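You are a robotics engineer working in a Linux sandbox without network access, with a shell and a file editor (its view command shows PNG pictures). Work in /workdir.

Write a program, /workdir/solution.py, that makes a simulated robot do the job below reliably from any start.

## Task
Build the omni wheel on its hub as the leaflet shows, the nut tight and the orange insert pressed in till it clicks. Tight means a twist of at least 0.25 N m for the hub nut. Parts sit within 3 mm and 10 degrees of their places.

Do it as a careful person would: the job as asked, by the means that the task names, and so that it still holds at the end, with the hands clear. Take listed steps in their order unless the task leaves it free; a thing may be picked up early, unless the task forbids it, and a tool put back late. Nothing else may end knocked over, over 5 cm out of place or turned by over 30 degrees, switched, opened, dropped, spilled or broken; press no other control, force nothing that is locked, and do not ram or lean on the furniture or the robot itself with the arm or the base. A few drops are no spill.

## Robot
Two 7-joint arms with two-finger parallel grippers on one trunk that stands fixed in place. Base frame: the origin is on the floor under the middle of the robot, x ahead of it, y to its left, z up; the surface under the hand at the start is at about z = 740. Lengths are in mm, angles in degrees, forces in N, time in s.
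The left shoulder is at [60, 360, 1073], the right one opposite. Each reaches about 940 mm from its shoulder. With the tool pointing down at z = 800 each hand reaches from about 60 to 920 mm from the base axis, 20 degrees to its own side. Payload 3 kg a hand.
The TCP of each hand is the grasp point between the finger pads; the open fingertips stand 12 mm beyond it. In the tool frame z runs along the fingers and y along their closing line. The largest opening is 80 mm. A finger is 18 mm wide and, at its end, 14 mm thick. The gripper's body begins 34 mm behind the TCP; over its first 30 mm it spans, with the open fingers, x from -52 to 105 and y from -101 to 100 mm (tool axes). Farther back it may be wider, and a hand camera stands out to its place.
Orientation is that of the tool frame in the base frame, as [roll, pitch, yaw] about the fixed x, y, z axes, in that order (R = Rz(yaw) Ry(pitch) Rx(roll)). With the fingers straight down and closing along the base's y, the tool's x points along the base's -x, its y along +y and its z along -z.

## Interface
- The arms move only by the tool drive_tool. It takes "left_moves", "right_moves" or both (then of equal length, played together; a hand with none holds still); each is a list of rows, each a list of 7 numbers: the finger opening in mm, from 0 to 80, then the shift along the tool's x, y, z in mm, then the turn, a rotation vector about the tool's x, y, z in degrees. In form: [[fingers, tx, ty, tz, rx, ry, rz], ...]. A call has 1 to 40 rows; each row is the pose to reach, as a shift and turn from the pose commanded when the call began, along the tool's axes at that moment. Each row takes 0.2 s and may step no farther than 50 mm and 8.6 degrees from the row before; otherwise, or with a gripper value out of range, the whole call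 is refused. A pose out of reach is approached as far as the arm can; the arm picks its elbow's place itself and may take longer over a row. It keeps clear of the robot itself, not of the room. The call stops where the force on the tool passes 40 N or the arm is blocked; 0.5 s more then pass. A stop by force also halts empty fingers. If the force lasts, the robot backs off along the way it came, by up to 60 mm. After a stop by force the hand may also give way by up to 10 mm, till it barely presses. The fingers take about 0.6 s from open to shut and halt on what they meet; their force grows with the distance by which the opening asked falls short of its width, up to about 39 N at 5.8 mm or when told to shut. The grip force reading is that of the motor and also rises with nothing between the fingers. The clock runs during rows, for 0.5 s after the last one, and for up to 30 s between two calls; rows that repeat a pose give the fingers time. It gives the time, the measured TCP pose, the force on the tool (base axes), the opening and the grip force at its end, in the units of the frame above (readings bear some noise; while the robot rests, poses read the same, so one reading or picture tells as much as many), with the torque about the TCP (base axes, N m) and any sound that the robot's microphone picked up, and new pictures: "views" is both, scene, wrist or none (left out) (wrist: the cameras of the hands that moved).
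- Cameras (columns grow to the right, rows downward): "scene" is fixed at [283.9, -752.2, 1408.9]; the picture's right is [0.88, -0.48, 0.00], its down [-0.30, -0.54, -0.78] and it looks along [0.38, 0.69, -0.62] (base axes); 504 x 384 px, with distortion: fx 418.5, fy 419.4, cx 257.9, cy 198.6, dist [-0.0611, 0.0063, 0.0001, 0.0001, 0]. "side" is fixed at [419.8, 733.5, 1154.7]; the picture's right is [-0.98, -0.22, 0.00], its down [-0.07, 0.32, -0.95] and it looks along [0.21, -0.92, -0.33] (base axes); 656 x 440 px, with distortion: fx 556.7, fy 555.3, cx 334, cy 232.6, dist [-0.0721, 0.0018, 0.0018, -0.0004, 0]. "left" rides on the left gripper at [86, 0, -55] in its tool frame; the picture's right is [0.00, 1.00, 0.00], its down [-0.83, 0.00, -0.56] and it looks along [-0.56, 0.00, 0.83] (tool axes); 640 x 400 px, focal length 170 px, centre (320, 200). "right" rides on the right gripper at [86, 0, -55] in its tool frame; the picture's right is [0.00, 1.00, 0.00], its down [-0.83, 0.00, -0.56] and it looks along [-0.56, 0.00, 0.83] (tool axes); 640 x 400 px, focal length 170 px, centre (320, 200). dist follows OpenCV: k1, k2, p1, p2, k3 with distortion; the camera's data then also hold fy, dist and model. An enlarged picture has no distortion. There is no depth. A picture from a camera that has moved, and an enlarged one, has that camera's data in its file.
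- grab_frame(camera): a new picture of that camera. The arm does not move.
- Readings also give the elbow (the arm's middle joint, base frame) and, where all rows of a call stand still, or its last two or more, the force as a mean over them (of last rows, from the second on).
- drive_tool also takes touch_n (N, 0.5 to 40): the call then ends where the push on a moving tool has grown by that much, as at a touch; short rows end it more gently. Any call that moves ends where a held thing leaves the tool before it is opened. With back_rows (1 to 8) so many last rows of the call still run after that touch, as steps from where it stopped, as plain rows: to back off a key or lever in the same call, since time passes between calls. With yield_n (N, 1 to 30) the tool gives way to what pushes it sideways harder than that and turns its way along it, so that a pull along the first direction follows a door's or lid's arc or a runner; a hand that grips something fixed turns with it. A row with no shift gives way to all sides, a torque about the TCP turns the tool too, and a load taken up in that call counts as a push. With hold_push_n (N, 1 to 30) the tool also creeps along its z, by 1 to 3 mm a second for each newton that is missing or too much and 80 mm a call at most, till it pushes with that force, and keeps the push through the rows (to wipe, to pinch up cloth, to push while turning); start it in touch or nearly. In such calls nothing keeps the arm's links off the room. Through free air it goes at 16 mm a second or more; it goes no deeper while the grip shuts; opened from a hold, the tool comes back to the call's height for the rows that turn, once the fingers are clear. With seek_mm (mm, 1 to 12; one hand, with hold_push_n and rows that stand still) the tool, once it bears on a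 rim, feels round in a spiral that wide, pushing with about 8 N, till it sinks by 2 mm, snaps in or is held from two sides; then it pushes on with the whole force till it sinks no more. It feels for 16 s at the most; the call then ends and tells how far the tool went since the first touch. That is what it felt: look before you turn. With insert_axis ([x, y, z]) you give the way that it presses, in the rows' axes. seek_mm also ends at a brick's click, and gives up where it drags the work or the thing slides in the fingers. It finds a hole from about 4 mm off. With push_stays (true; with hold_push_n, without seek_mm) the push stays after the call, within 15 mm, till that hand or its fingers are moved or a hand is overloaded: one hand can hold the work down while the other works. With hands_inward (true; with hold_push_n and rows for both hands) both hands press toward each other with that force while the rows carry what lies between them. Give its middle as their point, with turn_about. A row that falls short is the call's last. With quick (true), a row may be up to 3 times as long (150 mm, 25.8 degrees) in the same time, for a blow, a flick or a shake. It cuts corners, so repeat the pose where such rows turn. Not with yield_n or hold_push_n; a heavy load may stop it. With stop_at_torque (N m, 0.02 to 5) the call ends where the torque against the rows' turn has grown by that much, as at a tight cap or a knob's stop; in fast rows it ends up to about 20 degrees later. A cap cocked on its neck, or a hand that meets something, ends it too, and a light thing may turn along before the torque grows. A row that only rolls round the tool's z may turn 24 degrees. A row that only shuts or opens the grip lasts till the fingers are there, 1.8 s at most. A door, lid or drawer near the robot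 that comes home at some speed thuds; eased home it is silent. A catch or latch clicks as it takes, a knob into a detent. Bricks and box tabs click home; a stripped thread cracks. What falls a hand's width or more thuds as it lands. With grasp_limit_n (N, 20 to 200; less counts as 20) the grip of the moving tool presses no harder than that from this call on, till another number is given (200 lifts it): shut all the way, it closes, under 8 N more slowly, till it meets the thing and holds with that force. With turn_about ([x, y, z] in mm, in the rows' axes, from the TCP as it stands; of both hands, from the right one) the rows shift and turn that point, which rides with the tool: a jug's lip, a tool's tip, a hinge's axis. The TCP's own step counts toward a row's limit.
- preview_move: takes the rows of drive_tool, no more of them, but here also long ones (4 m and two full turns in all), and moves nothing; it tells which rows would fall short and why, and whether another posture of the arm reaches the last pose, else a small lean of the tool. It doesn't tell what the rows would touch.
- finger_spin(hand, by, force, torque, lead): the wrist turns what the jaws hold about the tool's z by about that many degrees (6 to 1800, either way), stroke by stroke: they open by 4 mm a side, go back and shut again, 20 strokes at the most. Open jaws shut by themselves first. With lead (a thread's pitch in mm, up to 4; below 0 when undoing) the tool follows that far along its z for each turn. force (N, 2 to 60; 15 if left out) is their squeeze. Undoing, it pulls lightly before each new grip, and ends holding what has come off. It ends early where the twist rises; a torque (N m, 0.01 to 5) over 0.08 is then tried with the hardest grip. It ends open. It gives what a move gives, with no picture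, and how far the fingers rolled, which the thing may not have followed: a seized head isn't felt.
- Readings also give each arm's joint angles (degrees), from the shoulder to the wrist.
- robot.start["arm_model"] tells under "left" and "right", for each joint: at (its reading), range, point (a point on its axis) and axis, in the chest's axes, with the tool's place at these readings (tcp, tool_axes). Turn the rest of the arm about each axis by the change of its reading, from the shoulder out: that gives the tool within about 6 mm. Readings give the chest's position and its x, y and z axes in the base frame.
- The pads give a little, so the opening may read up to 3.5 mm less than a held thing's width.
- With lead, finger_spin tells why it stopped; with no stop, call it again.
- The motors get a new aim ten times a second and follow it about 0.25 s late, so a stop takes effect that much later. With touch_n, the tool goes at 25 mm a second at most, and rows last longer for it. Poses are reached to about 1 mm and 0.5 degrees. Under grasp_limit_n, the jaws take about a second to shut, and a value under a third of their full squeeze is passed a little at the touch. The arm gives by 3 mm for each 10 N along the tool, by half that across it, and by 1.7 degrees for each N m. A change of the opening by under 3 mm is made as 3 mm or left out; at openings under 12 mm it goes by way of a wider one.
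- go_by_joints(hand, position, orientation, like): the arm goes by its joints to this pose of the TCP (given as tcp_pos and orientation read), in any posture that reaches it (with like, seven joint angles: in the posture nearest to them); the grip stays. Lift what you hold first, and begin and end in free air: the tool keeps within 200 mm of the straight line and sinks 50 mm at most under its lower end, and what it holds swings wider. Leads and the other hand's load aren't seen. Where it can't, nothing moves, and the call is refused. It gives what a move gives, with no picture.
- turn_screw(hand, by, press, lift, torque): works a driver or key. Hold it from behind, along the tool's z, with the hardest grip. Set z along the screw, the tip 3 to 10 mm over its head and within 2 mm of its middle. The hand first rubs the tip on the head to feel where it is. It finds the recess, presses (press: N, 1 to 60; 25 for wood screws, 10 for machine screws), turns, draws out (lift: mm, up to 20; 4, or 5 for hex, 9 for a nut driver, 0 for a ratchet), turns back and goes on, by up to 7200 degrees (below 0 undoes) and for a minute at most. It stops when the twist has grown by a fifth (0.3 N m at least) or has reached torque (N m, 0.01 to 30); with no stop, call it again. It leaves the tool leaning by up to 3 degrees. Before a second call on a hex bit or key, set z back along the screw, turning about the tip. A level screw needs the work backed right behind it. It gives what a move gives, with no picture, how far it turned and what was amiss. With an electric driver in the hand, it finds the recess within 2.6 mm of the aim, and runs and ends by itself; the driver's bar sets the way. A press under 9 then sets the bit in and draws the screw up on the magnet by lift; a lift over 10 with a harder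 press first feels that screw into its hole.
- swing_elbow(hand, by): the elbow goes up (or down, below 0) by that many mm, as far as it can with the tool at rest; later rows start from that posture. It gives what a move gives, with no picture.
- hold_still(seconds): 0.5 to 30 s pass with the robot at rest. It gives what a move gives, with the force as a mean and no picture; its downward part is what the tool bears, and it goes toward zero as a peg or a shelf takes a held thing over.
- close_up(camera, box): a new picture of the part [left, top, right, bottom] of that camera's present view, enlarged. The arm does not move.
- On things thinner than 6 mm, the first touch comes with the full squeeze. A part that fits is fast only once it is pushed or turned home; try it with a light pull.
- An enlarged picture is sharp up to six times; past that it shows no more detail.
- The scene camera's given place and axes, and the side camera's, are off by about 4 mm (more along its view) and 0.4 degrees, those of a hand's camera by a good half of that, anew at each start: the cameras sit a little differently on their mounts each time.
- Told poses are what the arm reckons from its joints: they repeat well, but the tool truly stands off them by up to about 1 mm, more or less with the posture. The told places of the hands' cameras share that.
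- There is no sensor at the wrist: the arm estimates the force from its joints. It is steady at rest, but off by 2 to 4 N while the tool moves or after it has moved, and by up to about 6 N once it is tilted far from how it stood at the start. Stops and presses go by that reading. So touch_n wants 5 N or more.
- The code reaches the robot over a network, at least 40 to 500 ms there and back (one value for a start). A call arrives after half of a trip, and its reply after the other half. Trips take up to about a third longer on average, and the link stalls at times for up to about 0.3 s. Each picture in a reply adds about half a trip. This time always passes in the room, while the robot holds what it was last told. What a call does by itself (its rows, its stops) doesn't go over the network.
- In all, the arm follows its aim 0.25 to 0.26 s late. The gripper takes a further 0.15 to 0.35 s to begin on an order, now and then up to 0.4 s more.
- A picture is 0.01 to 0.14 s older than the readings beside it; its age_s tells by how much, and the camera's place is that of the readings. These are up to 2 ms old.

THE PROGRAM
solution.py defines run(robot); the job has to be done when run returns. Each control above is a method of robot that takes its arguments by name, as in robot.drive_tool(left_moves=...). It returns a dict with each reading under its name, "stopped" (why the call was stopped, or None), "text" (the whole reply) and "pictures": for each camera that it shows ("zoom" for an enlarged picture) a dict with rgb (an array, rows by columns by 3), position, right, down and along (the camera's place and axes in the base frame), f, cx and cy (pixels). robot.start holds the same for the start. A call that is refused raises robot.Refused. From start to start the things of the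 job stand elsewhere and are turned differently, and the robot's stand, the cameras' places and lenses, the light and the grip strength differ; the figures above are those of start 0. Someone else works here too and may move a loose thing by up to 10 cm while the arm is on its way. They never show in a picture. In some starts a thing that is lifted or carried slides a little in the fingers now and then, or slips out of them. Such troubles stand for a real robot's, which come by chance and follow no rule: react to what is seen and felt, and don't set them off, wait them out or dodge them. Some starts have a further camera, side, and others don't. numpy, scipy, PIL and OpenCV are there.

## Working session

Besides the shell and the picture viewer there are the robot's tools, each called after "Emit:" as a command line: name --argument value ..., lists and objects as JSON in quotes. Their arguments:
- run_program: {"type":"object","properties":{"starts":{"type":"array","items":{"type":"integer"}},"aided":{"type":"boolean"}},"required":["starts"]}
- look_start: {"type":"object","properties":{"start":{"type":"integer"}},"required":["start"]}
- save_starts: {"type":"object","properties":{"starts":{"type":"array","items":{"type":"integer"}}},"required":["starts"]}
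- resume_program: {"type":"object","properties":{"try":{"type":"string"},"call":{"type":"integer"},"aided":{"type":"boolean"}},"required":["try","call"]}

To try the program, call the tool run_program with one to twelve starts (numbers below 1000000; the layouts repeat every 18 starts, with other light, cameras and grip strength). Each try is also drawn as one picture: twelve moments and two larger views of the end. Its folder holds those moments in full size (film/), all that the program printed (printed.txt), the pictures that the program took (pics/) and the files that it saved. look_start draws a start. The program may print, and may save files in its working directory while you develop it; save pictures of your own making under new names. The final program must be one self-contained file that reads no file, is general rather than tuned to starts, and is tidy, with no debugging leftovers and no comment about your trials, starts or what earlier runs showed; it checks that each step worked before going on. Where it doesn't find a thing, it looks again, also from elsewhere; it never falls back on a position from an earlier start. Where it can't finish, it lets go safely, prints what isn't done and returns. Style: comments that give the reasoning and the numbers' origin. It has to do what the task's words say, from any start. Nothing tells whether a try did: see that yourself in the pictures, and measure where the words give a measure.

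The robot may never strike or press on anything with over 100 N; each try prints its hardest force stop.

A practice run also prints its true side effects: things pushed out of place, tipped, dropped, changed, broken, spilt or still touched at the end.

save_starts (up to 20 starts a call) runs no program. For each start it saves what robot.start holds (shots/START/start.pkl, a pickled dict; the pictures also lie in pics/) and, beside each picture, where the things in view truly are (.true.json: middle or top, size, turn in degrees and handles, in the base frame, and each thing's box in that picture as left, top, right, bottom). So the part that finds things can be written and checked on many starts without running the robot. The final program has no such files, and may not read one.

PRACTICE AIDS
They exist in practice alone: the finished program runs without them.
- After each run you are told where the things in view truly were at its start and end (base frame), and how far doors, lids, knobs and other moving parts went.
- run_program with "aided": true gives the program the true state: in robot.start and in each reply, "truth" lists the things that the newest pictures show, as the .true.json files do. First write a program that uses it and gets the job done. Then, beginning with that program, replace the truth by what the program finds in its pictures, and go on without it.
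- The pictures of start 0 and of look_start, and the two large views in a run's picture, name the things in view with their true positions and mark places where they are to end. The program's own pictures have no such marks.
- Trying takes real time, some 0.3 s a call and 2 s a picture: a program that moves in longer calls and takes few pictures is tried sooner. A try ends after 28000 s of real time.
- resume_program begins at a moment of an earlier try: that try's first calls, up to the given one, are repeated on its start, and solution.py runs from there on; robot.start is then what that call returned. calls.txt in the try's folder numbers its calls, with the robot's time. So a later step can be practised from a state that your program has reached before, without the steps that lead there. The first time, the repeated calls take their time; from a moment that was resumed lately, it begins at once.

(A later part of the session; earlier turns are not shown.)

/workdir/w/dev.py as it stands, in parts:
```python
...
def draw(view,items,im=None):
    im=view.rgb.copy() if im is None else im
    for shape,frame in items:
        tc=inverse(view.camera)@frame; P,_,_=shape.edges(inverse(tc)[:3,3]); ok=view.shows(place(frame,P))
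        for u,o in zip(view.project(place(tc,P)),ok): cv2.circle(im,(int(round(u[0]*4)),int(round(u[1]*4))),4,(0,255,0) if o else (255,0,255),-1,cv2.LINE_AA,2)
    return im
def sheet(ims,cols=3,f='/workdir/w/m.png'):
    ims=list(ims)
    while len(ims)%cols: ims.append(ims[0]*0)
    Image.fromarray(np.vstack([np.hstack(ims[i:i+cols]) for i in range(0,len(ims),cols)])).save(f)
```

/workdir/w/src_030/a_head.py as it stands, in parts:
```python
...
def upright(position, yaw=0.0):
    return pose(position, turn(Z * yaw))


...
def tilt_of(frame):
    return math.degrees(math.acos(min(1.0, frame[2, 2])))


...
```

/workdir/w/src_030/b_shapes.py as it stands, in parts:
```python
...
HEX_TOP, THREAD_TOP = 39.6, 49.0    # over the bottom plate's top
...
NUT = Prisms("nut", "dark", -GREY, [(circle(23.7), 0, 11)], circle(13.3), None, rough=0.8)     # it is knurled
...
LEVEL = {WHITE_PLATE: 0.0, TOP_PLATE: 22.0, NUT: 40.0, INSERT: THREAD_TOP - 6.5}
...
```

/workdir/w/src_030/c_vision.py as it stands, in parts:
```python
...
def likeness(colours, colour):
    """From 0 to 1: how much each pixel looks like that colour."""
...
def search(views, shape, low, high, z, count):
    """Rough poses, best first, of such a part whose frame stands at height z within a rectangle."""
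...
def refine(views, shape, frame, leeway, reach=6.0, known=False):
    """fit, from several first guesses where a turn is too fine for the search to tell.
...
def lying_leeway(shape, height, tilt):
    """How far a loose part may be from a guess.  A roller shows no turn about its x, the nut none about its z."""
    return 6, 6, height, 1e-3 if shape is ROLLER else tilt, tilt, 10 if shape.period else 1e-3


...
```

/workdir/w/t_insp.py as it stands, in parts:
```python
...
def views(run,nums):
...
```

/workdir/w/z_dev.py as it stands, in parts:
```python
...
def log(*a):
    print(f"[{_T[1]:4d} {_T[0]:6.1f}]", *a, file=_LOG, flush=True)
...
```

```bash
cd /workdir; cat > w/tail.sh <<'E'
#!/bin/bash
# tail.sh run from [to]: log with repeated fits thinned out
awk -v a=$2 -v b=${3:-9999} '{n=substr($0,2,4)+0; if(n>=a&&n<=b){ if($0~/ fit /){ c[n]++; if(c[n]>2) next}; print substr($0,1,200)}}' /workdir/runs/$1/log.txt
E
chmod +x w/tail.sh; grep -n "TROUBLE" runs/030_start102/log.txt; w/tail.sh 030_start102 355
```

```text
403:[ 385  602.8] TROUBLE the fingers closed to 0.0 mm on the nut
438:[ 482  837.7] TROUBLE the nut slipped from the fingers
450:[ 523  914.1] TROUBLE the right hand did not arrive: stopped in row 2 (right hand): the held thing left the tool; the commanded pose is now the measured one
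451:[ 524  917.3] TROUBLE the nut slipped from the fingers
[ 355  559.9]    aligned [-0.1  0.2  0.4][-0.02 -0.05  0.08]
[ 355  559.9]    from [690.1  60.4 847.1]
[ 356  564.4]    ! drive_tool stopped in row 19 (right hand): touch None [0.7, 0.4, -0.4] [-1.2, -0.3, -0.3]
[ 356  564.4]    lowered by 29.6 f6: [690.4  60.6 825.8]
[ 357  564.4]    fit top plate 0.80 [690.03  60.44 802.81] h89.3 t0.0 d[-0.02  0.29 -0.02][-0.02  0.08  0.03]
[ 357  564.4]    fit top plate 0.80 [690.03  60.44 802.81] h89.3 t0.0 d[-9.68  0.27  1.59][-0.04 12.08  0.07]
[ 357  564.4]    held [ 0.    0.29 22.99] [ 0.2  -0.37  0.06]
[ 360  568.5]    aligned [-0.01 -0.11  0.5 ][0.   0.03 0.05]
[ 360  568.5]    from [690.7  60.3 827.3]
[ 361  570.1]    ! drive_tool stopped in row 5 (right hand): touch None [0.6, 0.5, -0.4] [0.0, 0.2, -0.2]
[ 361  570.1]    lowered by 9.8 f6: [691.2  59.8 826.6]
[ 362  570.1]    fit top plate 0.81 [691.1   59.77 803.8 ] h89.3 t0.4 d[ 0.13 -0.26  0.19][ 0.02 -0.38 -0.04]
[ 362  570.1]    fit top plate 0.80 [691.1   59.77 803.8 ] h89.3 t0.4 d[-9.49 -0.28  1.77][-0.   11.62  0.01]
[ 362  570.1]    held [-0.12  0.02 22.8 ] [ 0.18 -0.75  0.09]
[ 364  573.2]    aligned [0.02 0.02 0.3 ][ 0.29  0.05 -0.11]
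[ 364  573.2]    from [690.3  60.3 828.3]
[ 365  575.4]    ! drive_tool stopped in row 8 (right hand): touch None [0.7, 0.4, -0.3] [0.3, 0.0, -0.5]
[ 365  575.4]    lowered by 11.0 f6: [690.   60.3 820.9]
[ 366  575.4]    fit top plate 0.79 [690.06  60.63 798.31] h90.1 t3.3 d[ 0.49 -0.    0.2 ][-0.1  -3.23 -0.08]
[ 366  575.4]    fit top plate 0.79 [690.06  60.63 798.3 ] h90.1 t3.3 d[-9.09 -0.02  1.73][-0.13  8.76 -0.03]
[ 366  575.4]    held [-0.61  0.02 22.59] [ 0.29 -3.99  0.17]
[ 369  579.4]    aligned [ 0.11 -0.03 -0.11][0.08 0.31 0.17]
[ 369  579.4]    from [690.4  61.  823. ]
[ 370  581.1]    lowered by 5.9 f6: [690.4  61.1 817.8]
[ 371  581.1]    fit top plate 0.84 [690.11  60.45 795.18] h88.6 t0.3 d[ 0.39  0.18 -0.05][-0.03 -0.43  0.03]
[ 371  581.1]    fit top plate 0.84 [690.11  60.45 795.17] h88.6 t0.3 d[-9.1   0.14  1.94][-0.06 11.57  0.1 ]
[ 371  581.1]    held [-1.    0.2  22.61] [ 0.32 -4.42  0.14]
[ 375  587.0]    fit top plate 0.87 [690.4   60.57 795.12] h28.6 t0.2 d[ 0.36  0.28 -0.41][ 0.03 -0.24 -0.84]
[ 378  591.5]    fit top plate 0.87 [690.23  60.35 794.89] h28.6 t0.2 d[ 0.11 -0.82 -0.2 ][ 0.1  -0.19  0.04]
[ 378  591.5]    fit top plate 0.87 [690.23  60.35 794.89] h28.6 t0.2 d[ 0.06 -0.83 -0.2 ][ 0.09 -0.19 -3.96]
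[ 379  591.5]    fit hub 0.99 [690.08  60.04 773.3 ] h28.6 t0.0 d[-0.22 -0.16  0.41][ 0. -0.  0.]
[ 379  591.5] PICK nut right c0.3 w48 o60 [452.35 -89.39 739.79] h149.9 t0.0 -> [689.74  61.02 813.09] lean [-1.83 -6.76] [-5.07 -4.82] yaw 165 134
[ 381  596.1]    fit nut 0.79 [454.24 -90.52 740.13] h149.9 t0.2 d[-2.2   0.02  0.34][-0.21 -0.11  0.  ]
[ 383  598.9]    aligned [ 0.15 -0.28  0.34][-0.3  -0.1  -0.03]
[ 385  602.8] TROUBLE the fingers closed to 0.0 mm on the nut
[ 392  615.4]    find nut []
[ 392  615.4]    find nut []
[ 418  656.7]    find roller [([757, 426, 760], 0.56), ([809, 441, 757], 0.48), ([801, 493, 743], 0.47)]
[ 418  656.7]    find nut [([503, -65, 738], 0.94)]
[ 418  656.7]    find insert [([647, -230, 741], 0.98)]
[ 418  656.7] survey 2 leaflet 861.9903724265623
[ 421  671.8]    fit top plate 0.86 [689.82  61.83 794.56] h28.5 t0.0 d[ 0.46  0.67 -0.53][-0.03  0.03 -0.09]
[ 421  671.8]    fit top plate 0.86 [689.82  61.83 794.56] h28.5 t0.0 d[ 0.5   0.64 -0.53][-0.03  0.03 -4.09]
[ 422  671.8]    fit hub 0.98 [689.24  61.67 773.  ] h28.5 t0.0 d[-0.6   0.13  0.44][-0. -0.  0.]
[ 422  671.8] PICK nut left c0.9 w48 o60 [503.48 -64.81 738.44] h0.0 t0.0 -> [689.74  61.02 813.09] lean [ 0. -0.] [ 0. -0.] yaw 15 29
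[ 424  676.1]    fit nut 0.90 [502.7  -63.74 739.88] h0.0 t0.6 d[-0.78  1.07  1.44][ 0.26 -0.53 -0.  ]
[ 427  679.7]    aligned [ 0.32 -0.8  -0.22][ 0.3 -0.3 -0.1]
[ 430  684.6]    got w46.9 held [ 0.1   0.   14.12]
[ 432  688.0]    fit nut 0.87 [689.85  61.4  832.1 ] h28.2 t0.1 d[0.01 1.32 0.02][ 0.25 -0.31  0.  ]
[ 432  688.0]    held [ 0.09  1.32 14.1 ] [-0.05 -0.31  0.1 ]
[ 435  690.9]    aligned [-0.27  0.08  0.16][-0.05 -0.11 -0.21]
[ 435  690.9]    from [690.2  60.8 837.5]
[ 436  692.9]    ! drive_tool stopped in row 7 (left hand): touch None [0.1, 0.7, 1.0] [-0.1, -0.4, -0.6]
[ 436  692.9]    lowered by 11.8 f6: [689.8  60.6 831.3]
[ 437  692.9]    fit nut 0.94 [689.04  61.66 817.18] h28.7 t0.3 d[-0.02 -0.02 -0.02][-0.07  0.4   0.  ]
[ 437  692.9]    held [ 0.11  1.3  14.12] [0.02 0.09 0.1 ]
[ 439  695.4]    aligned [ 0.17 -0.44 -0.52][-0.   0.2  0. ]
[ 447  772.4]    find nut []
[ 447  772.4]    find nut [([688, 61, 819], 0.47)]
[ 473  814.8]    find roller [([742, 56, 789], 0.56), ([758, 427, 759], 0.49), ([794, 419, 760], 0.49)]
[ 473  814.8]    find nut []
[ 473  814.8]    find insert [([648, -230, 740], 0.96)]
[ 473  814.8] survey 1 leaflet 861.9903724265623
[ 474  814.8] PICK nut left c0.0 w48 o60 [687.74  60.9  818.98] h-0.1 t8.6 -> [528.    28.   739.79] lean [ 4.81 -7.08] [ 0. -0.] yaw 15 15
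[ 476  828.5]    fit nut 0.65 [687.92  61.41 819.77] h-0.5 t11.4 d[0.28 0.56 0.71][-1.29 -3.81 -0.11]
[ 478  831.2]    aligned [-0.11 -0.09  0.08][-0.1  -0.07 -0.05]
[ 481  836.4]    got w46.9 held [-0.06  0.   14.73]
[ 482  837.7]    ! drive_tool stopped in row 3 (left hand): the held thing left the tool; the commanded pose is now the measured one None [-0.3, -0.1, -1.8] [0.9, -0.9, -1.0]
[ 482  837.7] TROUBLE the nut slipped from the fingers
[ 488  848.1]    find nut []
[ 488  848.1]    find nut [([688, 61, 820], 0.51)]
[ 514  890.2]    find roller [([758, 426, 760], 0.53)]
[ 514  890.2]    find nut []
[ 514  890.2]    find insert [([648, -230, 740], 0.98)]
[ 514  890.2] survey 1 leaflet 861.9903724265623
[ 515  890.2] PICK nut right c0.0 w48 o60 [687.72  61.07 820.16] h-0.5 t11.5 -> [528.    28.   739.79] lean [  3.23 -11.01] [ 0. -0.] yaw -0 0
[ 517  905.2]    fit nut 0.56 [689.34  61.96 818.19] h0.1 t10.6 d[ 1.21  0.78 -2.29][ 5.73  5.3  -0.03]
[ 519  908.1]    aligned [ 0.14 -0.21  0.02][-0.01 -0.21  0.22]
[ 522  913.1]    got w47.2 held [ 0.37  0.   14.36]
[ 523  914.1]    ! drive_tool stopped in row 2 (right hand): the held thing left the tool; the commanded pose is now the measured one None [-0.6, 0.5, 0.3] [0.1, 0.1, -0.9]
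[ 523  914.1] TROUBLE the right hand did not arrive: stopped in row 2 (right hand): the held thing left the tool; the commanded pose is now the measured one
[ 524  917.3] TROUBLE the nut slipped from the fingers
```

```bash
cd /workdir; sed -n '438,444p' runs/030_start102/calls.txt; awk '$1>=438 && $1<=443' runs/030_start102/joints.txt | cut -c1-250; for s in 103 106 107; do echo == $s; grep -n -B3 -A3 "finger_spin" runs/030_start$s/calls.txt; done; for s in 100 101 104 105 108 109 110 111; do grep -B1 "finger_spin" runs/030_start$s/calls.txt | tr '\n' ' '; echo; done; ls runs/030_start102; cat runs/030_start102/printed.txt
```

```text
438 694.6 s drive_tool
439 695.4 s drive_tool
440 760.2 s drive_tool
441 761.2 s drive_tool
442 765.9 s drive_tool
443 766.0 s close_up
444 771.6 s drive_tool
438 drive_tool 694.6 ([689.8, 60.6, 831.3], [180.0, -0.2, -151.2], [18.8, 43.6, 7.9, 90.7, -7.4, 46.3, 58.4], 57.8, 0.1, [-0.4, 1.3, 1.0])
439 drive_tool 695.4 ([689.3, 61.2, 833.7], [180.0, -0.2, -151.2], [18.7, 43.2, 7.9, 91.0, -7.3, 46.4, 58.3], 57.8, 0.0, [0.6, 0.5, -0.4])
441 drive_tool 760.2 ([690.3, 61.6, 846.5], [-179.2, 0.4, 118.1], [13.8, 42.7, 13.6, 90.8, -11.2, 48.0, -30.5], 57.8, 0.1, [-0.5, 0.3, -1.4])
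442 drive_tool 761.2 ([689.4, 60.8, 890.7], [-179.2, 0.4, 118.1], [13.3, 38.5, 14.4, 91.0, -10.2, 52.0, -30.9], 57.8, 0.1, [0.0, -0.5, -1.1])
443 drive_tool 765.9 ([659.6, 55.0, 892.9], [-170.5, 3.4, -135.1], [32.1, 29.8, -5.4, 107.5, 4.2, 32.8, 68.9], 57.8, 0.0, [0.0, -0.1, -1.1])
== 103
407-407 663.1 s drive_tool
408-408 664.0 s drive_tool
409-409 664.8 s drive_tool
410:410 681.8 s finger_spin
411:411 695.5 s finger_spin
412-412 696.6 s drive_tool
413-413 696.7 s close_up
414-414 698.1 s preview_move
== 106
== 107
504-504 871.2 s drive_tool
505-505 872.1 s drive_tool
506-506 872.9 s drive_tool
507:507 889.3 s finger_spin
508:508 902.5 s finger_spin
509-509 903.5 s drive_tool
510-510 903.6 s close_up
511-511 905.0 s preview_move
398 622.4 s drive_tool 399 689.4 s finger_spin 400 718.2 s finger_spin 401 732.8 s finger_spin 
414 692.6 s drive_tool 415 760.1 s finger_spin 416 787.2 s finger_spin 417 800.6 s finger_spin 
381 616.8 s drive_tool 382 685.6 s finger_spin 383 712.4 s finger_spin 384 726.2 s finger_spin 
393 598.2 s drive_tool 394 663.8 s finger_spin 395 689.5 s finger_spin 396 695.6 s finger_spin 
441 659.5 s drive_tool 442 725.4 s finger_spin 443 762.9 s finger_spin 444 776.8 s finger_spin 
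394 567.0 s drive_tool 395 633.3 s finger_spin 396 660.8 s finger_spin 397 674.4 s finger_spin 
384 595.1 s drive_tool 385 661.4 s finger_spin 386 712.2 s finger_spin 387 718.3 s finger_spin 
444 685.1 s drive_tool 445 753.1 s finger_spin 446 779.0 s finger_spin 447 792.9 s finger_spin 
calls.txt
film
film.png
fits.pkl
joints.txt
log.txt
pics
printed.txt
solution.py
Looking again, since the fingers closed to 0.0 mm on the nut
Looking again, since the controller broke the call off; the robot may have moved
Looking again, since the nut slipped from the fingers
Looking again, since the right hand did not arrive: stopped in row 2 (right hand): the held thing left the tool; the commanded pose is now the measured one
The hands could not be taken away, since the nut slipped from the fingers
Not done: not in the wheel: 1 x nut, 1 x insert.
calls 524 time 917.3
```

```bash
cd /workdir; for s in 100 101 104 105 108 109 110 111 103 107; do echo == $s; grep "finger_spin\|  spin" runs/030_start$s/log.txt | cut -c1-230; done; for r in runs/024*; do grep -B1 "finger_spin" $r/calls.txt | tr '\n' ' '; echo; done
```

```text
== 100
[ 399  689.4]    spin 1010.0 7
[ 400  718.2]    ! finger_spin the twist at the wrist rose to the torque asked for None [-0.7, 0.8, 0.1] [-0.5, -1.1, -1.6]
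[ 400  718.2]    spin 111.0 3
[ 401  732.8]    ! finger_spin the twist at the wrist rose to the torque asked for None [-0.6, 0.8, 0.0] [-0.2, -1.7, -0.6]
[ 401  732.8]    spin 14.0 2
== 101
[ 415  760.1]    spin 1010.0 7
[ 416  787.2]    ! finger_spin the twist at the wrist rose to the torque asked for None [1.5, 1.1, -0.1] [0.7, -0.8, 0.0]
[ 416  787.2]    spin 94.0 3
[ 417  800.6]    ! finger_spin the twist at the wrist rose to the torque asked for None [1.3, 1.5, 0.1] [1.8, -1.1, 0.0]
[ 417  800.6]    spin 2.0 2
== 104
[ 382  685.6]    spin 1000.0 7
[ 383  712.4]    ! finger_spin the twist at the wrist rose to the torque asked for None [1.1, 1.0, 0.9] [-0.7, 1.2, -0.1]
[ 383  712.4]    spin 95.0 3
[ 384  726.2]    ! finger_spin the twist at the wrist rose to the torque asked for None [1.2, 0.9, 0.9] [-0.9, 0.4, -1.2]
[ 384  726.2]    spin 2.0 2
== 105
[ 394  663.8]    spin 1000.0 7
[ 395  689.5]    ! finger_spin the twist at the wrist rose to the torque asked for None [0.7, 1.6, 0.9] [-1.3, -0.3, -0.3]
[ 395  689.5]    spin 94.0 3
[ 396  695.6]    spin 25.0 1
== 108
[ 442  725.4]    spin 1030.0 7
[ 443  762.9]    ! finger_spin the twist at the wrist rose to the torque asked for None [1.2, -0.3, 0.7] [-0.2, 1.5, 0.4]
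[ 443  762.9]    spin 190.0 4
[ 444  776.8]    ! finger_spin the twist at the wrist rose to the torque asked for None [1.8, -0.3, 1.1] [0.6, 1.8, -0.6]
[ 444  776.8]    spin 7.0 2
== 109
[ 395  633.3]    spin 1010.0 7
[ 396  660.8]    ! finger_spin the twist at the wrist rose to the torque asked for None [1.6, 0.0, 0.4] [-0.6, -0.2, -0.1]
[ 396  660.8]    spin 94.0 3
[ 397  674.4]    ! finger_spin the twist at the wrist rose to the torque asked for None [1.7, -0.1, 0.2] [-0.4, -0.2, -1.3]
[ 397  674.4]    spin 7.0 2
== 110
[ 385  661.4]    spin 1020.0 7
[ 386  712.2]    ! finger_spin the twist at the wrist rose to the torque asked for None [1.0, 0.4, -3.0] [0.8, -0.5, 0.9]
[ 386  712.2]    spin 257.0 6
[ 387  718.3]    spin 25.0 1
== 111
[ 445  753.1]    spin 1020.0 7
[ 446  779.0]    ! finger_spin the twist at the wrist rose to the torque asked for None [-0.2, 1.1, -0.9] [-0.3, 1.8, -1.6]
[ 446  779.0]    spin 71.0 3
[ 447  792.9]    ! finger_spin the twist at the wrist rose to the torque asked for None [0.1, 0.9, -0.7] [-0.5, 3.2, -0.4]
[ 447  792.9]    spin 1.0 2
== 103
[ 411  681.8]    ! finger_spin the twist at the wrist rose to the torque asked for None [0.4, 0.0, -2.5] [0.0, -1.7, 0.6]
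[ 411  681.8]    spin 120.0 3
[ 412  695.5]    ! finger_spin the twist at the wrist rose to the torque asked for None [1.0, 1.7, -2.0] [0.2, -1.5, 0.4]
[ 412  695.5]    spin 2.0 2
== 107
[ 508  889.3]    ! finger_spin the twist at the wrist rose to the torque asked for None [1.2, -0.5, 0.2] [1.2, -0.3, 0.4]
[ 508  889.3]    spin 71.0 3
[ 509  902.5]    ! finger_spin the twist at the wrist rose to the torque asked for None [1.8, -1.5, -2.2] [1.3, -0.3, 0.5]
[ 509  902.5]    spin 2.0 2
369 633.2 s drive_tool 370 699.7 s finger_spin 371 725.7 s finger_spin 372 740.4 s finger_spin 
450 700.2 s drive_tool 451 766.4 s finger_spin 452 792.0 s finger_spin 453 798.2 s finger_spin 
383 599.0 s drive_tool 384 678.4 s finger_spin 385 691.8 s finger_spin 
349 544.2 s drive_tool 350 620.6 s finger_spin 351 634.9 s finger_spin 
389 607.5 s drive_tool 390 685.8 s finger_spin 391 699.3 s finger_spin 
396 612.5 s drive_tool 397 679.6 s finger_spin 398 705.7 s finger_spin 399 711.8 s finger_spin 
391 595.8 s drive_tool 392 661.9 s finger_spin 393 688.0 s finger_spin 394 702.2 s finger_spin 
390 559.6 s drive_tool 391 626.2 s finger_spin 392 652.5 s finger_spin 393 665.9 s finger_spin 
343 525.0 s drive_tool 344 592.8 s finger_spin 345 619.5 s finger_spin 346 633.0 s finger_spin 
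391 602.6 s drive_tool 392 670.8 s finger_spin 393 711.7 s finger_spin 394 725.3 s finger_spin 
410 742.6 s drive_tool 411 810.5 s finger_spin 412 835.0 s finger_spin 413 850.2 s finger_spin 
448 721.5 s drive_tool 449 787.3 s finger_spin 450 812.4 s finger_spin 451 826.7 s finger_spin 
```

```bash
cd /workdir; for s in 100 101 102 103 104 105 106 107 108 109 110 111; do echo == $s; n=$(grep -n "PICK nut" runs/030_start$s/log.txt | cut -d: -f1 | tr '\n' ' '); awk 'BEGIN{p=""} {if($3-t>55 && t>0){print p; print $0}; t=$3; p=$0}' runs/030_start$s/joints.txt | cut -c1-200; done
```

```text
== 100
398 drive_tool 622.4 ([740.6, 9.8, 833.8], [-179.8, 0.0, -150.8], [27.2, 59.2, 2.3, 61.2, -2.5, 59.7, 0.4], 58.1, 0.1, [0.0, -0.9, 0.6])
399 finger_spin 689.4 ([740.1, 10.3, 830.6], [-179.4, 0.0, 98.4], [35.6, 60.7, -12.1, 60.0, 12.3, 61.1, 105.1], 72.1, 0.0, [-1.5, 0.3, 1.1])
== 101
414 drive_tool 692.6 ([690.6, 10.2, 834.0], [179.9, 0.1, -150.1], [25.5, 49.2, 6.4, 79.9, -6.1, 51.1, 3.6], 57.9, 0.1, [1.3, -0.1, -0.4])
415 finger_spin 760.1 ([690.1, 10.6, 831.1], [179.4, -0.3, 99.0], [40.1, 49.7, -12.6, 80.5, 12.4, 50.4, 105.0], 72.0, 0.0, [0.6, 0.0, -0.5])
== 102
439 drive_tool 695.4 ([689.3, 61.2, 833.7], [180.0, -0.2, -151.2], [18.7, 43.2, 7.9, 91.0, -7.3, 46.4, 58.3], 57.8, 0.0, [0.6, 0.5, -0.4])
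441 drive_tool 760.2 ([690.3, 61.6, 846.5], [-179.2, 0.4, 118.1], [13.8, 42.7, 13.6, 90.8, -11.2, 48.0, -30.5], 57.8, 0.1, [-0.5, 0.3, -1.4])
== 103
366 drive_tool 522.3 ([688.9, 58.7, 833.9], [179.9, -0.1, -150.9], [8.2, 45.4, 20.9, 90.3, -19.9, 48.2, 65.9], 57.5, 0.1, [1.1, 0.3, -0.8])
368 drive_tool 588.2 ([689.7, 60.2, 846.4], [-179.0, 0.6, 118.9], [12.4, 43.0, 15.4, 90.8, -12.5, 48.0, -28.9], 58.4, 0.1, [2.6, -0.1, -2.6])
== 104
381 drive_tool 616.8 ([690.9, 109.6, 832.4], [179.8, 0.2, -150.1], [43.3, 63.6, -12.3, 54.4, 12.6, 62.8, 2.0], 58.0, 0.0, [0.2, 0.9, -0.4])
382 finger_spin 685.6 ([690.3, 109.9, 829.5], [-179.7, -0.3, 108.6], [43.0, 64.4, -12.1, 53.3, 12.5, 63.6, 103.5], 70.8, 0.0, [-0.9, -0.3, -1.2])
== 105
393 drive_tool 598.2 ([689.8, 110.5, 834.0], [-179.8, 0.3, -149.8], [36.8, 62.7, 0.0, 54.9, -0.3, 62.2, 6.7], 58.0, 0.0, [-0.4, 0.2, -0.7])
394 finger_spin 663.8 ([691.0, 110.7, 830.4], [-179.5, 0.2, 110.2], [41.7, 64.8, -9.6, 52.0, 9.6, 64.4, 103.1], 71.0, 0.0, [-1.4, -0.1, 0.7])
== 106
436 drive_tool 661.0 ([688.3, 107.6, 833.1], [-179.8, -0.3, -150.8], [17.3, 40.0, 5.1, 96.7, -4.3, 43.6, 53.6], 58.0, 0.0, [-0.6, 1.8, -0.8])
438 drive_tool 728.5 ([689.5, 108.5, 846.4], [-179.8, -0.2, -6.6], [-8.7, 45.5, 35.9, 95.5, -33.3, 50.0, -145.6], 58.0, 0.1, [-0.8, 1.1, -1.9])
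== 107
421 drive_tool 646.6 ([689.6, 61.4, 833.2], [-179.9, 0.1, -150.0], [21.7, 43.0, 4.3, 91.3, -4.1, 45.7, 57.7], 57.7, 0.0, [-1.0, -0.5, 0.0])
423 drive_tool 716.7 ([690.0, 60.0, 847.2], [-179.8, -0.1, 82.2], [9.5, 43.7, 19.2, 90.4, -17.5, 49.1, -62.5], 58.5, 0.1, [1.1, -0.5, -2.2])
== 108
441 drive_tool 659.5 ([690.5, -90.5, 833.2], [179.8, 0.1, -148.8], [14.2, 41.7, 10.2, 94.3, -9.3, 44.8, -2.7], 58.0, 0.1, [-0.5, -0.6, 0.5])
442 finger_spin 725.4 ([690.0, -89.7, 828.8], [179.2, -0.4, 80.6], [37.0, 42.6, -15.8, 95.0, 15.4, 43.7, 113.6], 71.1, 0.0, [-0.7, 0.4, 1.2])
== 109
394 drive_tool 567.0 ([690.8, 11.2, 833.5], [-179.9, 0.0, -150.3], [32.2, 49.2, -2.2, 79.6, 2.1, 51.3, -0.3], 58.0, 0.1, [-1.3, 1.7, -0.7])
395 finger_spin 633.3 ([689.8, 10.2, 828.8], [179.7, -0.6, 99.5], [40.8, 50.2, -13.7, 80.3, 14.2, 50.7, 103.4], 71.2, 0.1, [-1.8, 2.7, 0.5])
== 110
384 drive_tool 595.1 ([689.9, -41.8, 834.4], [179.8, 0.2, -149.8], [29.8, 44.3, -3.6, 88.6, 3.7, 47.0, -5.6], 58.0, 0.1, [-0.1, -2.1, -0.1])
385 finger_spin 661.4 ([689.9, -40.6, 830.0], [-179.3, 0.3, 89.4], [40.2, 46.6, -16.4, 87.1, 15.8, 49.3, 108.8], 71.1, 0.1, [-0.3, -0.3, 0.8])
== 111
444 drive_tool 685.1 ([691.4, 11.6, 833.7], [-179.7, -0.1, -145.8], [27.8, 49.4, 3.6, 79.3, -3.9, 51.5, -1.6], 57.7, 0.0, [-0.9, 1.8, -1.4])
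445 finger_spin 753.1 ([689.0, 11.2, 828.3], [179.4, -0.6, 93.5], [41.2, 50.0, -13.9, 80.8, 14.2, 50.0, 109.6], 71.0, 0.1, [-0.2, -0.1, -2.5])
```

```bash
cd /workdir; cat > w/picno.py <<'E'
import sys,glob,os
def picno(run,call):
    # the number of the picture file taken by that close_up call of calls.txt
    cu=[int(l.split()[0]) for l in open(f'/workdir/runs/{run}/calls.txt') if 'close_up' in l]
    fs=sorted(int(os.path.basename(f).split('_')[0]) for f in glob.glob(f'/workdir/runs/{run}/pics/*_zoom.png'))
    return dict(zip(cu,fs)) if call is None else dict(zip(cu,fs))[call]
if __name__=='__main__':
    d=picno(sys.argv[1],None); print({k:v for k,v in d.items() if int(sys.argv[2])<=k<=int(sys.argv[3])})
E
python w/picno.py 030_start102 436 490; w/tail.sh 030_start106 430 | grep -v "find roller\|find insert"; python w/picno.py 030_start106 430 570;  w/tail.sh 030_start107 420 512| grep -v "find roller\|find insert"; python w/picno.py 030_start107 420 512; w/tail.sh 030_start103 366 413 | grep -v "find roller\|find insert"; python w/picno.py 030_start103 366 380
```

```text
{437: 484, 443: 492, 446: 495, 448: 497, 450: 499, 452: 501, 454: 503, 456: 505, 458: 507, 461: 510, 463: 513, 465: 515, 467: 517, 469: 519, 471: 521, 475: 525, 485: 535, 487: 538, 489: 540}
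[ 432  656.0]    aligned [ 0.47 -0.47  0.44][0.1  0.11 0.12]
[ 432  656.0]    from [686.9 107.  837.1]
[ 433  658.3]    ! drive_tool stopped in row 9 (left hand): touch None [1.9, 1.9, 1.0] [-0.4, -1.1, -0.5]
[ 433  658.3]    lowered by 11.6 f6: [687.8 108.3 830.6]
[ 434  658.3]    fit nut 0.95 [688.08 107.54 816.62] h29.2 t0.4 d[-0.72 -0.2   0.55][0.  0.2 0. ]
[ 434  658.3]    held [ 0.06 -0.85 13.98] [0.39 0.01 0.1 ]
[ 436  661.0]    aligned [-0.42 -0.08 -0.48][0.2 0.3 0.1]
[ 444  744.2]    find nut []
[ 444  744.2]    find nut [([686, 106, 820], 0.51)]
[ 470  785.6]    find nut []
[ 470  785.6] survey 1 leaflet 843.4827890721918
[ 471  785.6] PICK nut right c0.0 w48 o60 [686.42 105.98 819.84] h-0.3 t11.0 -> [528.   72.  739.2] lean [  3.03 -10.62] [ 0. -0.] yaw 15 15
[ 473  801.2]    fit nut 0.64 [688.26 109.93 820.08] h-0.4 t12.3 d[ 1.84  3.95 -0.31][ 0.55 -1.14 -0.08]
[ 475  803.9]    aligned [0.46 0.53 1.12][-0.32  0.09 -0.31]
[ 477  807.8]    got w45.7 held [ 0.18  0.   15.23]
[ 478  808.9]    ! drive_tool stopped in row 3 (right hand): the held thing left the tool; the commanded pose is now the measured one None [-0.1, 1.0, -1.0] [-0.1, -0.6, -0.5]
[ 478  808.9] TROUBLE the nut slipped from the fingers
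[ 485  821.8]    find nut []
[ 485  821.8]    find nut [([689, 111, 820], 0.55)]
[ 511  862.4]    find nut []
[ 511  862.4] survey 1 leaflet 843.4827890721918
[ 512  862.4] PICK nut right c0.0 w48 o60 [688.51 111.36 820.19] h0.1 t11.7 -> [524.  116.  739.2] lean [ -0.78 -11.68] [ 0. -0.] yaw 15 15
[ 514  877.9]    fit nut 0.56 [687.65 110.12 820.49] h0.1 t12.1 d[-0.79 -1.25  0.45][ 3.14 -0.16 -0.06]
[ 517  881.3]    aligned [0.03 0.26 0.  ][-0.08 -0.06 -0.19]
[ 519  884.9]    got w45.7 held [ 0.2   0.   14.48]
[ 520  886.5]    ! drive_tool stopped in row 4 (right hand): the held thing left the tool; the commanded pose is now the measured one None [-0.4, 2.2, 0.1] [0.5, 1.1, -0.8]
[ 520  886.5] TROUBLE the nut slipped from the fingers
[ 527  899.4]    find nut []
[ 527  899.4]    find nut [([688, 112, 819], 0.49)]
[ 553  939.7]    find nut []
[ 553  939.7] survey 1 leaflet 843.4827890721918
[ 554  939.7] PICK nut left c0.0 w48 o60 [688.26 111.84 819.09] h0.0 t9.8 -> [524.  116.  739.2] lean [ 1.33 -9.76] [ 0. -0.] yaw 0 0
[ 556  953.6]    fit nut 0.61 [686.99 107.48 816.19] h0.5 t5.1 d[-1.74 -4.42 -2.55][-0.68  4.71  0.36]
[ 558  956.3]    aligned [-0.74  0.04  0.63][-0.11 -0.05  0.06]
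[ 560  960.2]    got w46.8 held [-0.44  0.   14.28]
[ 561  961.9]    ! drive_tool stopped in row 5 (left hand): the held thing left the tool; the commanded pose is now the measured one None [0.5, 1.9, -0.6] [-0.2, -0.9, -0.6]
[ 561  961.9] TROUBLE the nut slipped from the fingers
{434: 481, 441: 490, 443: 492, 445: 494, 447: 496, 449: 498, 451: 500, 453: 502, 455: 504, 458: 508, 460: 510, 462: 512, 464: 514, 466: 516, 468: 518, 472: 522, 481: 532, 484: 535, 486: 537, 488: 539, 490: 541, 492: 543, 494: 545, 496: 547, 499: 550, 501: 552, 503: 554, 505: 557, 507: 559, 509: 561, 513: 565, 523: 575, 526: 579, 528: 581, 530: 583, 532: 585, 534: 587, 536: 589, 538: 591, 541: 594, 543: 596, 545: 598, 547: 600, 549: 602, 551: 604, 555: 609}
[ 421  646.6]    aligned [0.53 0.04 0.23][ 0.1 -0.1 -0.1]
[ 429  729.6]    find nut []
[ 429  729.6]    find nut [([688, 60, 819], 0.52)]
[ 455  771.4]    find nut []
[ 455  771.4] survey 1 leaflet 843.3285969241771
[ 456  771.4] PICK nut right c0.0 w48 o60 [688.28  60.04 819.14] h-0.1 t7.4 -> [528.    28.   739.69] lean [ 0.18 -7.4 ] [ 0. -0.] yaw 15 15
[ 458  786.9]    fit nut 0.65 [688.2   60.11 820.19] h-0.3 t11.4 d[0.06 0.07 1.05][ 2.67 -3.64 -0.08]
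[ 460  789.5]    aligned [ 0.51 -0.63  0.8 ][ 0.12 -0.2   0.09]
[ 462  793.7]    got w45.9 held [-0.48  0.   14.07]
[ 463  795.3]    ! drive_tool stopped in row 5 (right hand): the held thing left the tool; the commanded pose is now the measured one None [2.0, 0.3, -0.3] [1.3, -0.1, 0.9]
[ 463  795.3] TROUBLE the nut slipped from the fingers
[ 471  809.5]    find nut []
[ 471  809.5]    find nut [([690, 60, 813], 0.87)]
[ 497  850.1]    find nut []
[ 497  850.1] survey 1 leaflet 843.3285969241771
[ 498  850.1] PICK nut left c0.1 w48 o60 [689.62  60.48 813.45] h0.3 t0.0 -> [689.79  61.14 812.99] lean [ 0. -0.] [ 0. -0.] yaw 15 30
[ 500  862.6]    fit nut 0.56 [690.06  61.61 813.54] h0.4 t1.4 d[0.45 1.13 0.09][-1.37  0.47  0.03]
[ 502  865.5]    aligned [0.04 0.1  0.64][-0.1   0.   -0.24]
[ 504  869.6]    got w46.6 held [-0.24  0.   14.86]
[ 507  872.9]    aligned [-0.4   0.19  0.24][ 0. -0. -0.]
[ 508  889.3]    ! finger_spin the twist at the wrist rose to the torque asked for None [1.2, -0.5, 0.2] [1.2, -0.3, 0.4]
[ 508  889.3]    spin 71.0 3
[ 509  902.5]    ! finger_spin the twist at the wrist rose to the torque asked for None [1.8, -1.5, -2.2] [1.3, -0.3, 0.5]
[ 509  902.5]    spin 2.0 2
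[ 511  903.5]    fit nut 0.88 [689.86  61.78 812.85] h-0.0 t1.3 d[-0.2   0.16 -0.15][ 1.17 -0.66 -0.  ]
{426: 474, 428: 476, 430: 478, 432: 480, 434: 482, 436: 484, 438: 486, 440: 488, 443: 492, 445: 494, 447: 496, 449: 498, 451: 500, 453: 502, 457: 506, 467: 517, 470: 520, 472: 522, 474: 524, 476: 526, 478: 528, 480: 530, 482: 532, 485: 535, 487: 537, 489: 540, 491: 542, 493: 544, 495: 546, 499: 550, 510: 562}
[ 366  522.3]    aligned [ 0.13 -0.14 -0.07][-0.1   0.1   0.15]
[ 373  599.4]    find nut []
[ 373  599.4]    find nut [([688, 59, 814], 0.82)]
[ 399  640.7]    find nut []
[ 399  640.7] survey 1 leaflet 858.3088264083171
[ 400  640.7] PICK nut left c0.1 w48 o60 [688.14  58.71 813.88] h-0.3 t0.0 -> [689.78  59.35 813.18] lean [ 0. -0.] [ 0. -0.] yaw 15 29
[ 402  654.5]    fit nut 0.70 [688.09  58.96 814.21] h-0.3 t1.6 d[-0.05  0.25  0.33][-0.24  1.56  0.01]
[ 404  657.1]    aligned [-0.48 -0.18 -0.59][ 0.4 -0.1  0. ]
[ 406  660.7]    got w47.0 held [ 0.29  0.   14.19]
[ 410  664.8]    aligned [ 0.17  0.09 -0.49][-0.1  0.   0. ]
[ 411  681.8]    ! finger_spin the twist at the wrist rose to the torque asked for None [0.4, 0.0, -2.5] [0.0, -1.7, 0.6]
[ 411  681.8]    spin 120.0 3
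[ 412  695.5]    ! finger_spin the twist at the wrist rose to the torque asked for None [1.0, 1.7, -2.0] [0.2, -1.5, 0.4]
[ 412  695.5]    spin 2.0 2
{370: 415, 372: 417, 374: 419, 376: 421, 378: 423, 380: 425}
```

```bash
cd /workdir/w; cat > t_insp2.py <<'E'
from t_insp import *
ims=[]
for run,nums in (('030_start102',(492,495)),('030_start106',(490,492)),('030_start107',(474,476)),('030_start103',(415,417))):
    V,wheel=views(run,nums); shape=NUT; c=wheel[:2,3]; level=wheel[2,3]+LEVEL[shape]
    for z in np.arange(level-4,wheel[2,3]+THREAD_TOP+5,12):
        G=search(V,shape,c-50,c+50,z,1); print(run,z,[g[:3,3]-wheel[:3,3] for g in G])
        for g in G:
            f,s=refine(V,shape,g,lying_leeway(shape,15,1.5),7.0); f2,s2=refine(V,shape,g,lying_leeway(shape,15,1.5),7.0,True); print('  ',f[:3,3]-wheel[:3,3],tilt_of(f),s,s2)
    g=upright([*c,level+2]); f,s=refine(V,shape,g,(0.7,0.7,3,.5,.5,1e-3),4.0); print('  home',f[:3,3]-wheel[:3,3],tilt_of(f),s)
    ims+=[draw(V[0],[(NUT,f)]),np.repeat((likeness(V[0].colours,shape.colour)*255).astype(np.uint8)[...,None],3,2)]
sheet([cv2.resize(i,None,fx=.75,fy=.75) for i in ims],4)
E
python t_insp2.py
```

```text
030_start102 809.086434106976 [array([ 0.3,  0.3, 36. ])]
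   [-0.71 -0.73 40.16] 2.52604877290731 0.6408839779005525 0.6408839779005525
030_start102 821.086434106976 [array([-5.7, -1.7, 48. ])]
   [-0.58  0.02 45.61] 8.829957360071393 0.4946808510638298 0.4946808510638298
  home [-0.43  1.05 42.36] 0.9033087352159154 0.5409836065573771
030_start106 808.5033562565654 [array([ 0.3, -1.7, 36. ])]
   [-0.93 -1.57 39.95] 1.2111546883068047 0.9285714285714286 0.9285714285714286
030_start106 820.5033562565654 [array([-5.7, -3.7, 48. ])]
   [-2.53 -2.97 47.33] 11.04819707897685 0.5117370892018779 0.5117370892018779
  home [-0.87 -1.59 39.9 ] 0.7165253837854187 0.9344262295081968
030_start107 808.9946478770605 [array([ 0.3,  0.3, 36. ])]
   [-0.    0.71 40.25] 0.6902382934670939 0.9558011049723757 0.9558011049723757
030_start107 820.9946478770605 [array([-3.7, -1.7, 48. ])]
   [-1.52 -1.1  46.14] 7.402430346335844 0.5187165775401069 0.5187165775401069
  home [ 0.02  0.7  40.26] 0.5606543928974926 0.9613259668508287
030_start103 809.1795509809076 [array([ 0.3,  0.3, 36. ])]
   [-1.48 -0.48 40.4 ] 0.905497319073472 0.8961748633879781 0.8961748633879781
030_start103 821.1795509809076 [array([-5.7, -1.7, 48. ])]
   [-1.65 -0.65 40.7 ] 1.4260591868371775 0.8172043010752689 0.8172043010752689
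  home [-1.43 -0.48 40.37] 0.688850463439939 0.907103825136612
```

View /workdir/w/m.png

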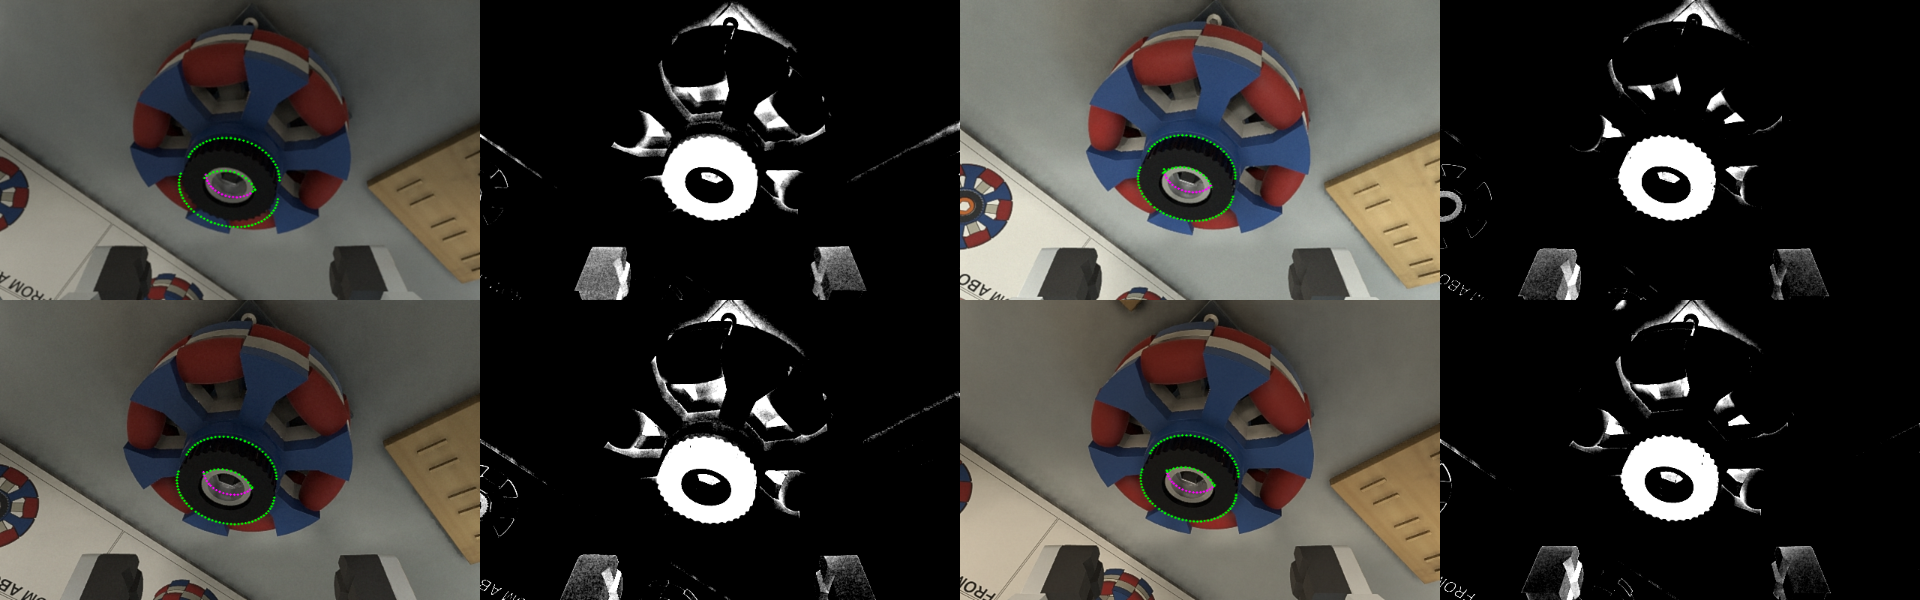

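```bash
cd /workdir; grep -h "Looking again" runs/0{13,14,15,18,19,24,30}*/printed.txt | sed 's/[0-9.]* mm//' | sort | uniq -c | sort -rn | head -30; grep -l "slipped\|left the tool" runs/*/log.txt | while read f; do echo $f $(grep -m1 "slipped\|left the tool" $f | cut -c1-14) $(grep "PICK\|slipped\|left the tool" $f | grep -m1 -B1 "slipped\|left the tool" | head -1 | cut -c15-40) n=$(grep "PICK\|slipped\|left the tool" $f | grep -m1 -n "slipped\|left the tool" | cut -d: -f1); done
```

```text
     17 Looking again, since the fingers closed to  on the roller
     15 Looking again, since a roller is missing under the white plate
      5 Looking again, since the right hand did not arrive: it fell short
      5 Looking again, since the nut slipped from the fingers
      5 Looking again, since the insert caught on the hub
      5 Looking again, since no loose nut is in sight
      4 Looking again, since the controller broke the call off; the robot may have moved
      3 Looking again, since the right hand fell short
      2 Looking again, since the white plate slipped from the fingers
      2 Looking again, since the white plate is no longer where it was
      2 Looking again, since the nut is no longer where it was
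      2 Looking again, since the fingers closed to  on the nut
      2 Looking again, since no loose insert is in sight
      1 Looking again, since the roller slipped from the fingers
      1 Looking again, since the right hand did not arrive: stopped in row 2 (right hand): the held thing left the tool; the commanded pose is now the measured one
      1 Looking again, since the nut does not sit in its place
      1 Looking again, since the nut does not get tight
      1 Looking again, since the insert is no longer where it was
      1 Looking again, since the insert does not sit in its place
      1 Looking again, since the insert did not click
      1 Looking again, since the hand met something on its way down to the roller
      1 Looking again, since the fingers closed to  on the top plate
      1 Looking again, since the fingers closed to  on the insert
      1 Looking again, since a roller does not lie right in its seat
runs/024_start9/log.txt [ 187 302.2] PICK white plate left c0.0 n=9
runs/030_start101/log.txt [ 287 481.9] PICK roller left c0.1 w30 n=14
runs/030_start102/log.txt [ 482 837.7] PICK nut left c0.0 w48 o60 n=19
runs/030_start106/log.txt [ 478 808.9] PICK nut right c0.0 w48 o6 n=19
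runs/030_start107/log.txt [ 463 795.3] PICK nut right c0.0 w48 o6 n=20
runs/030_start111/log.txt [ 217 347.7] PICK white plate left c0.1 n=9
```

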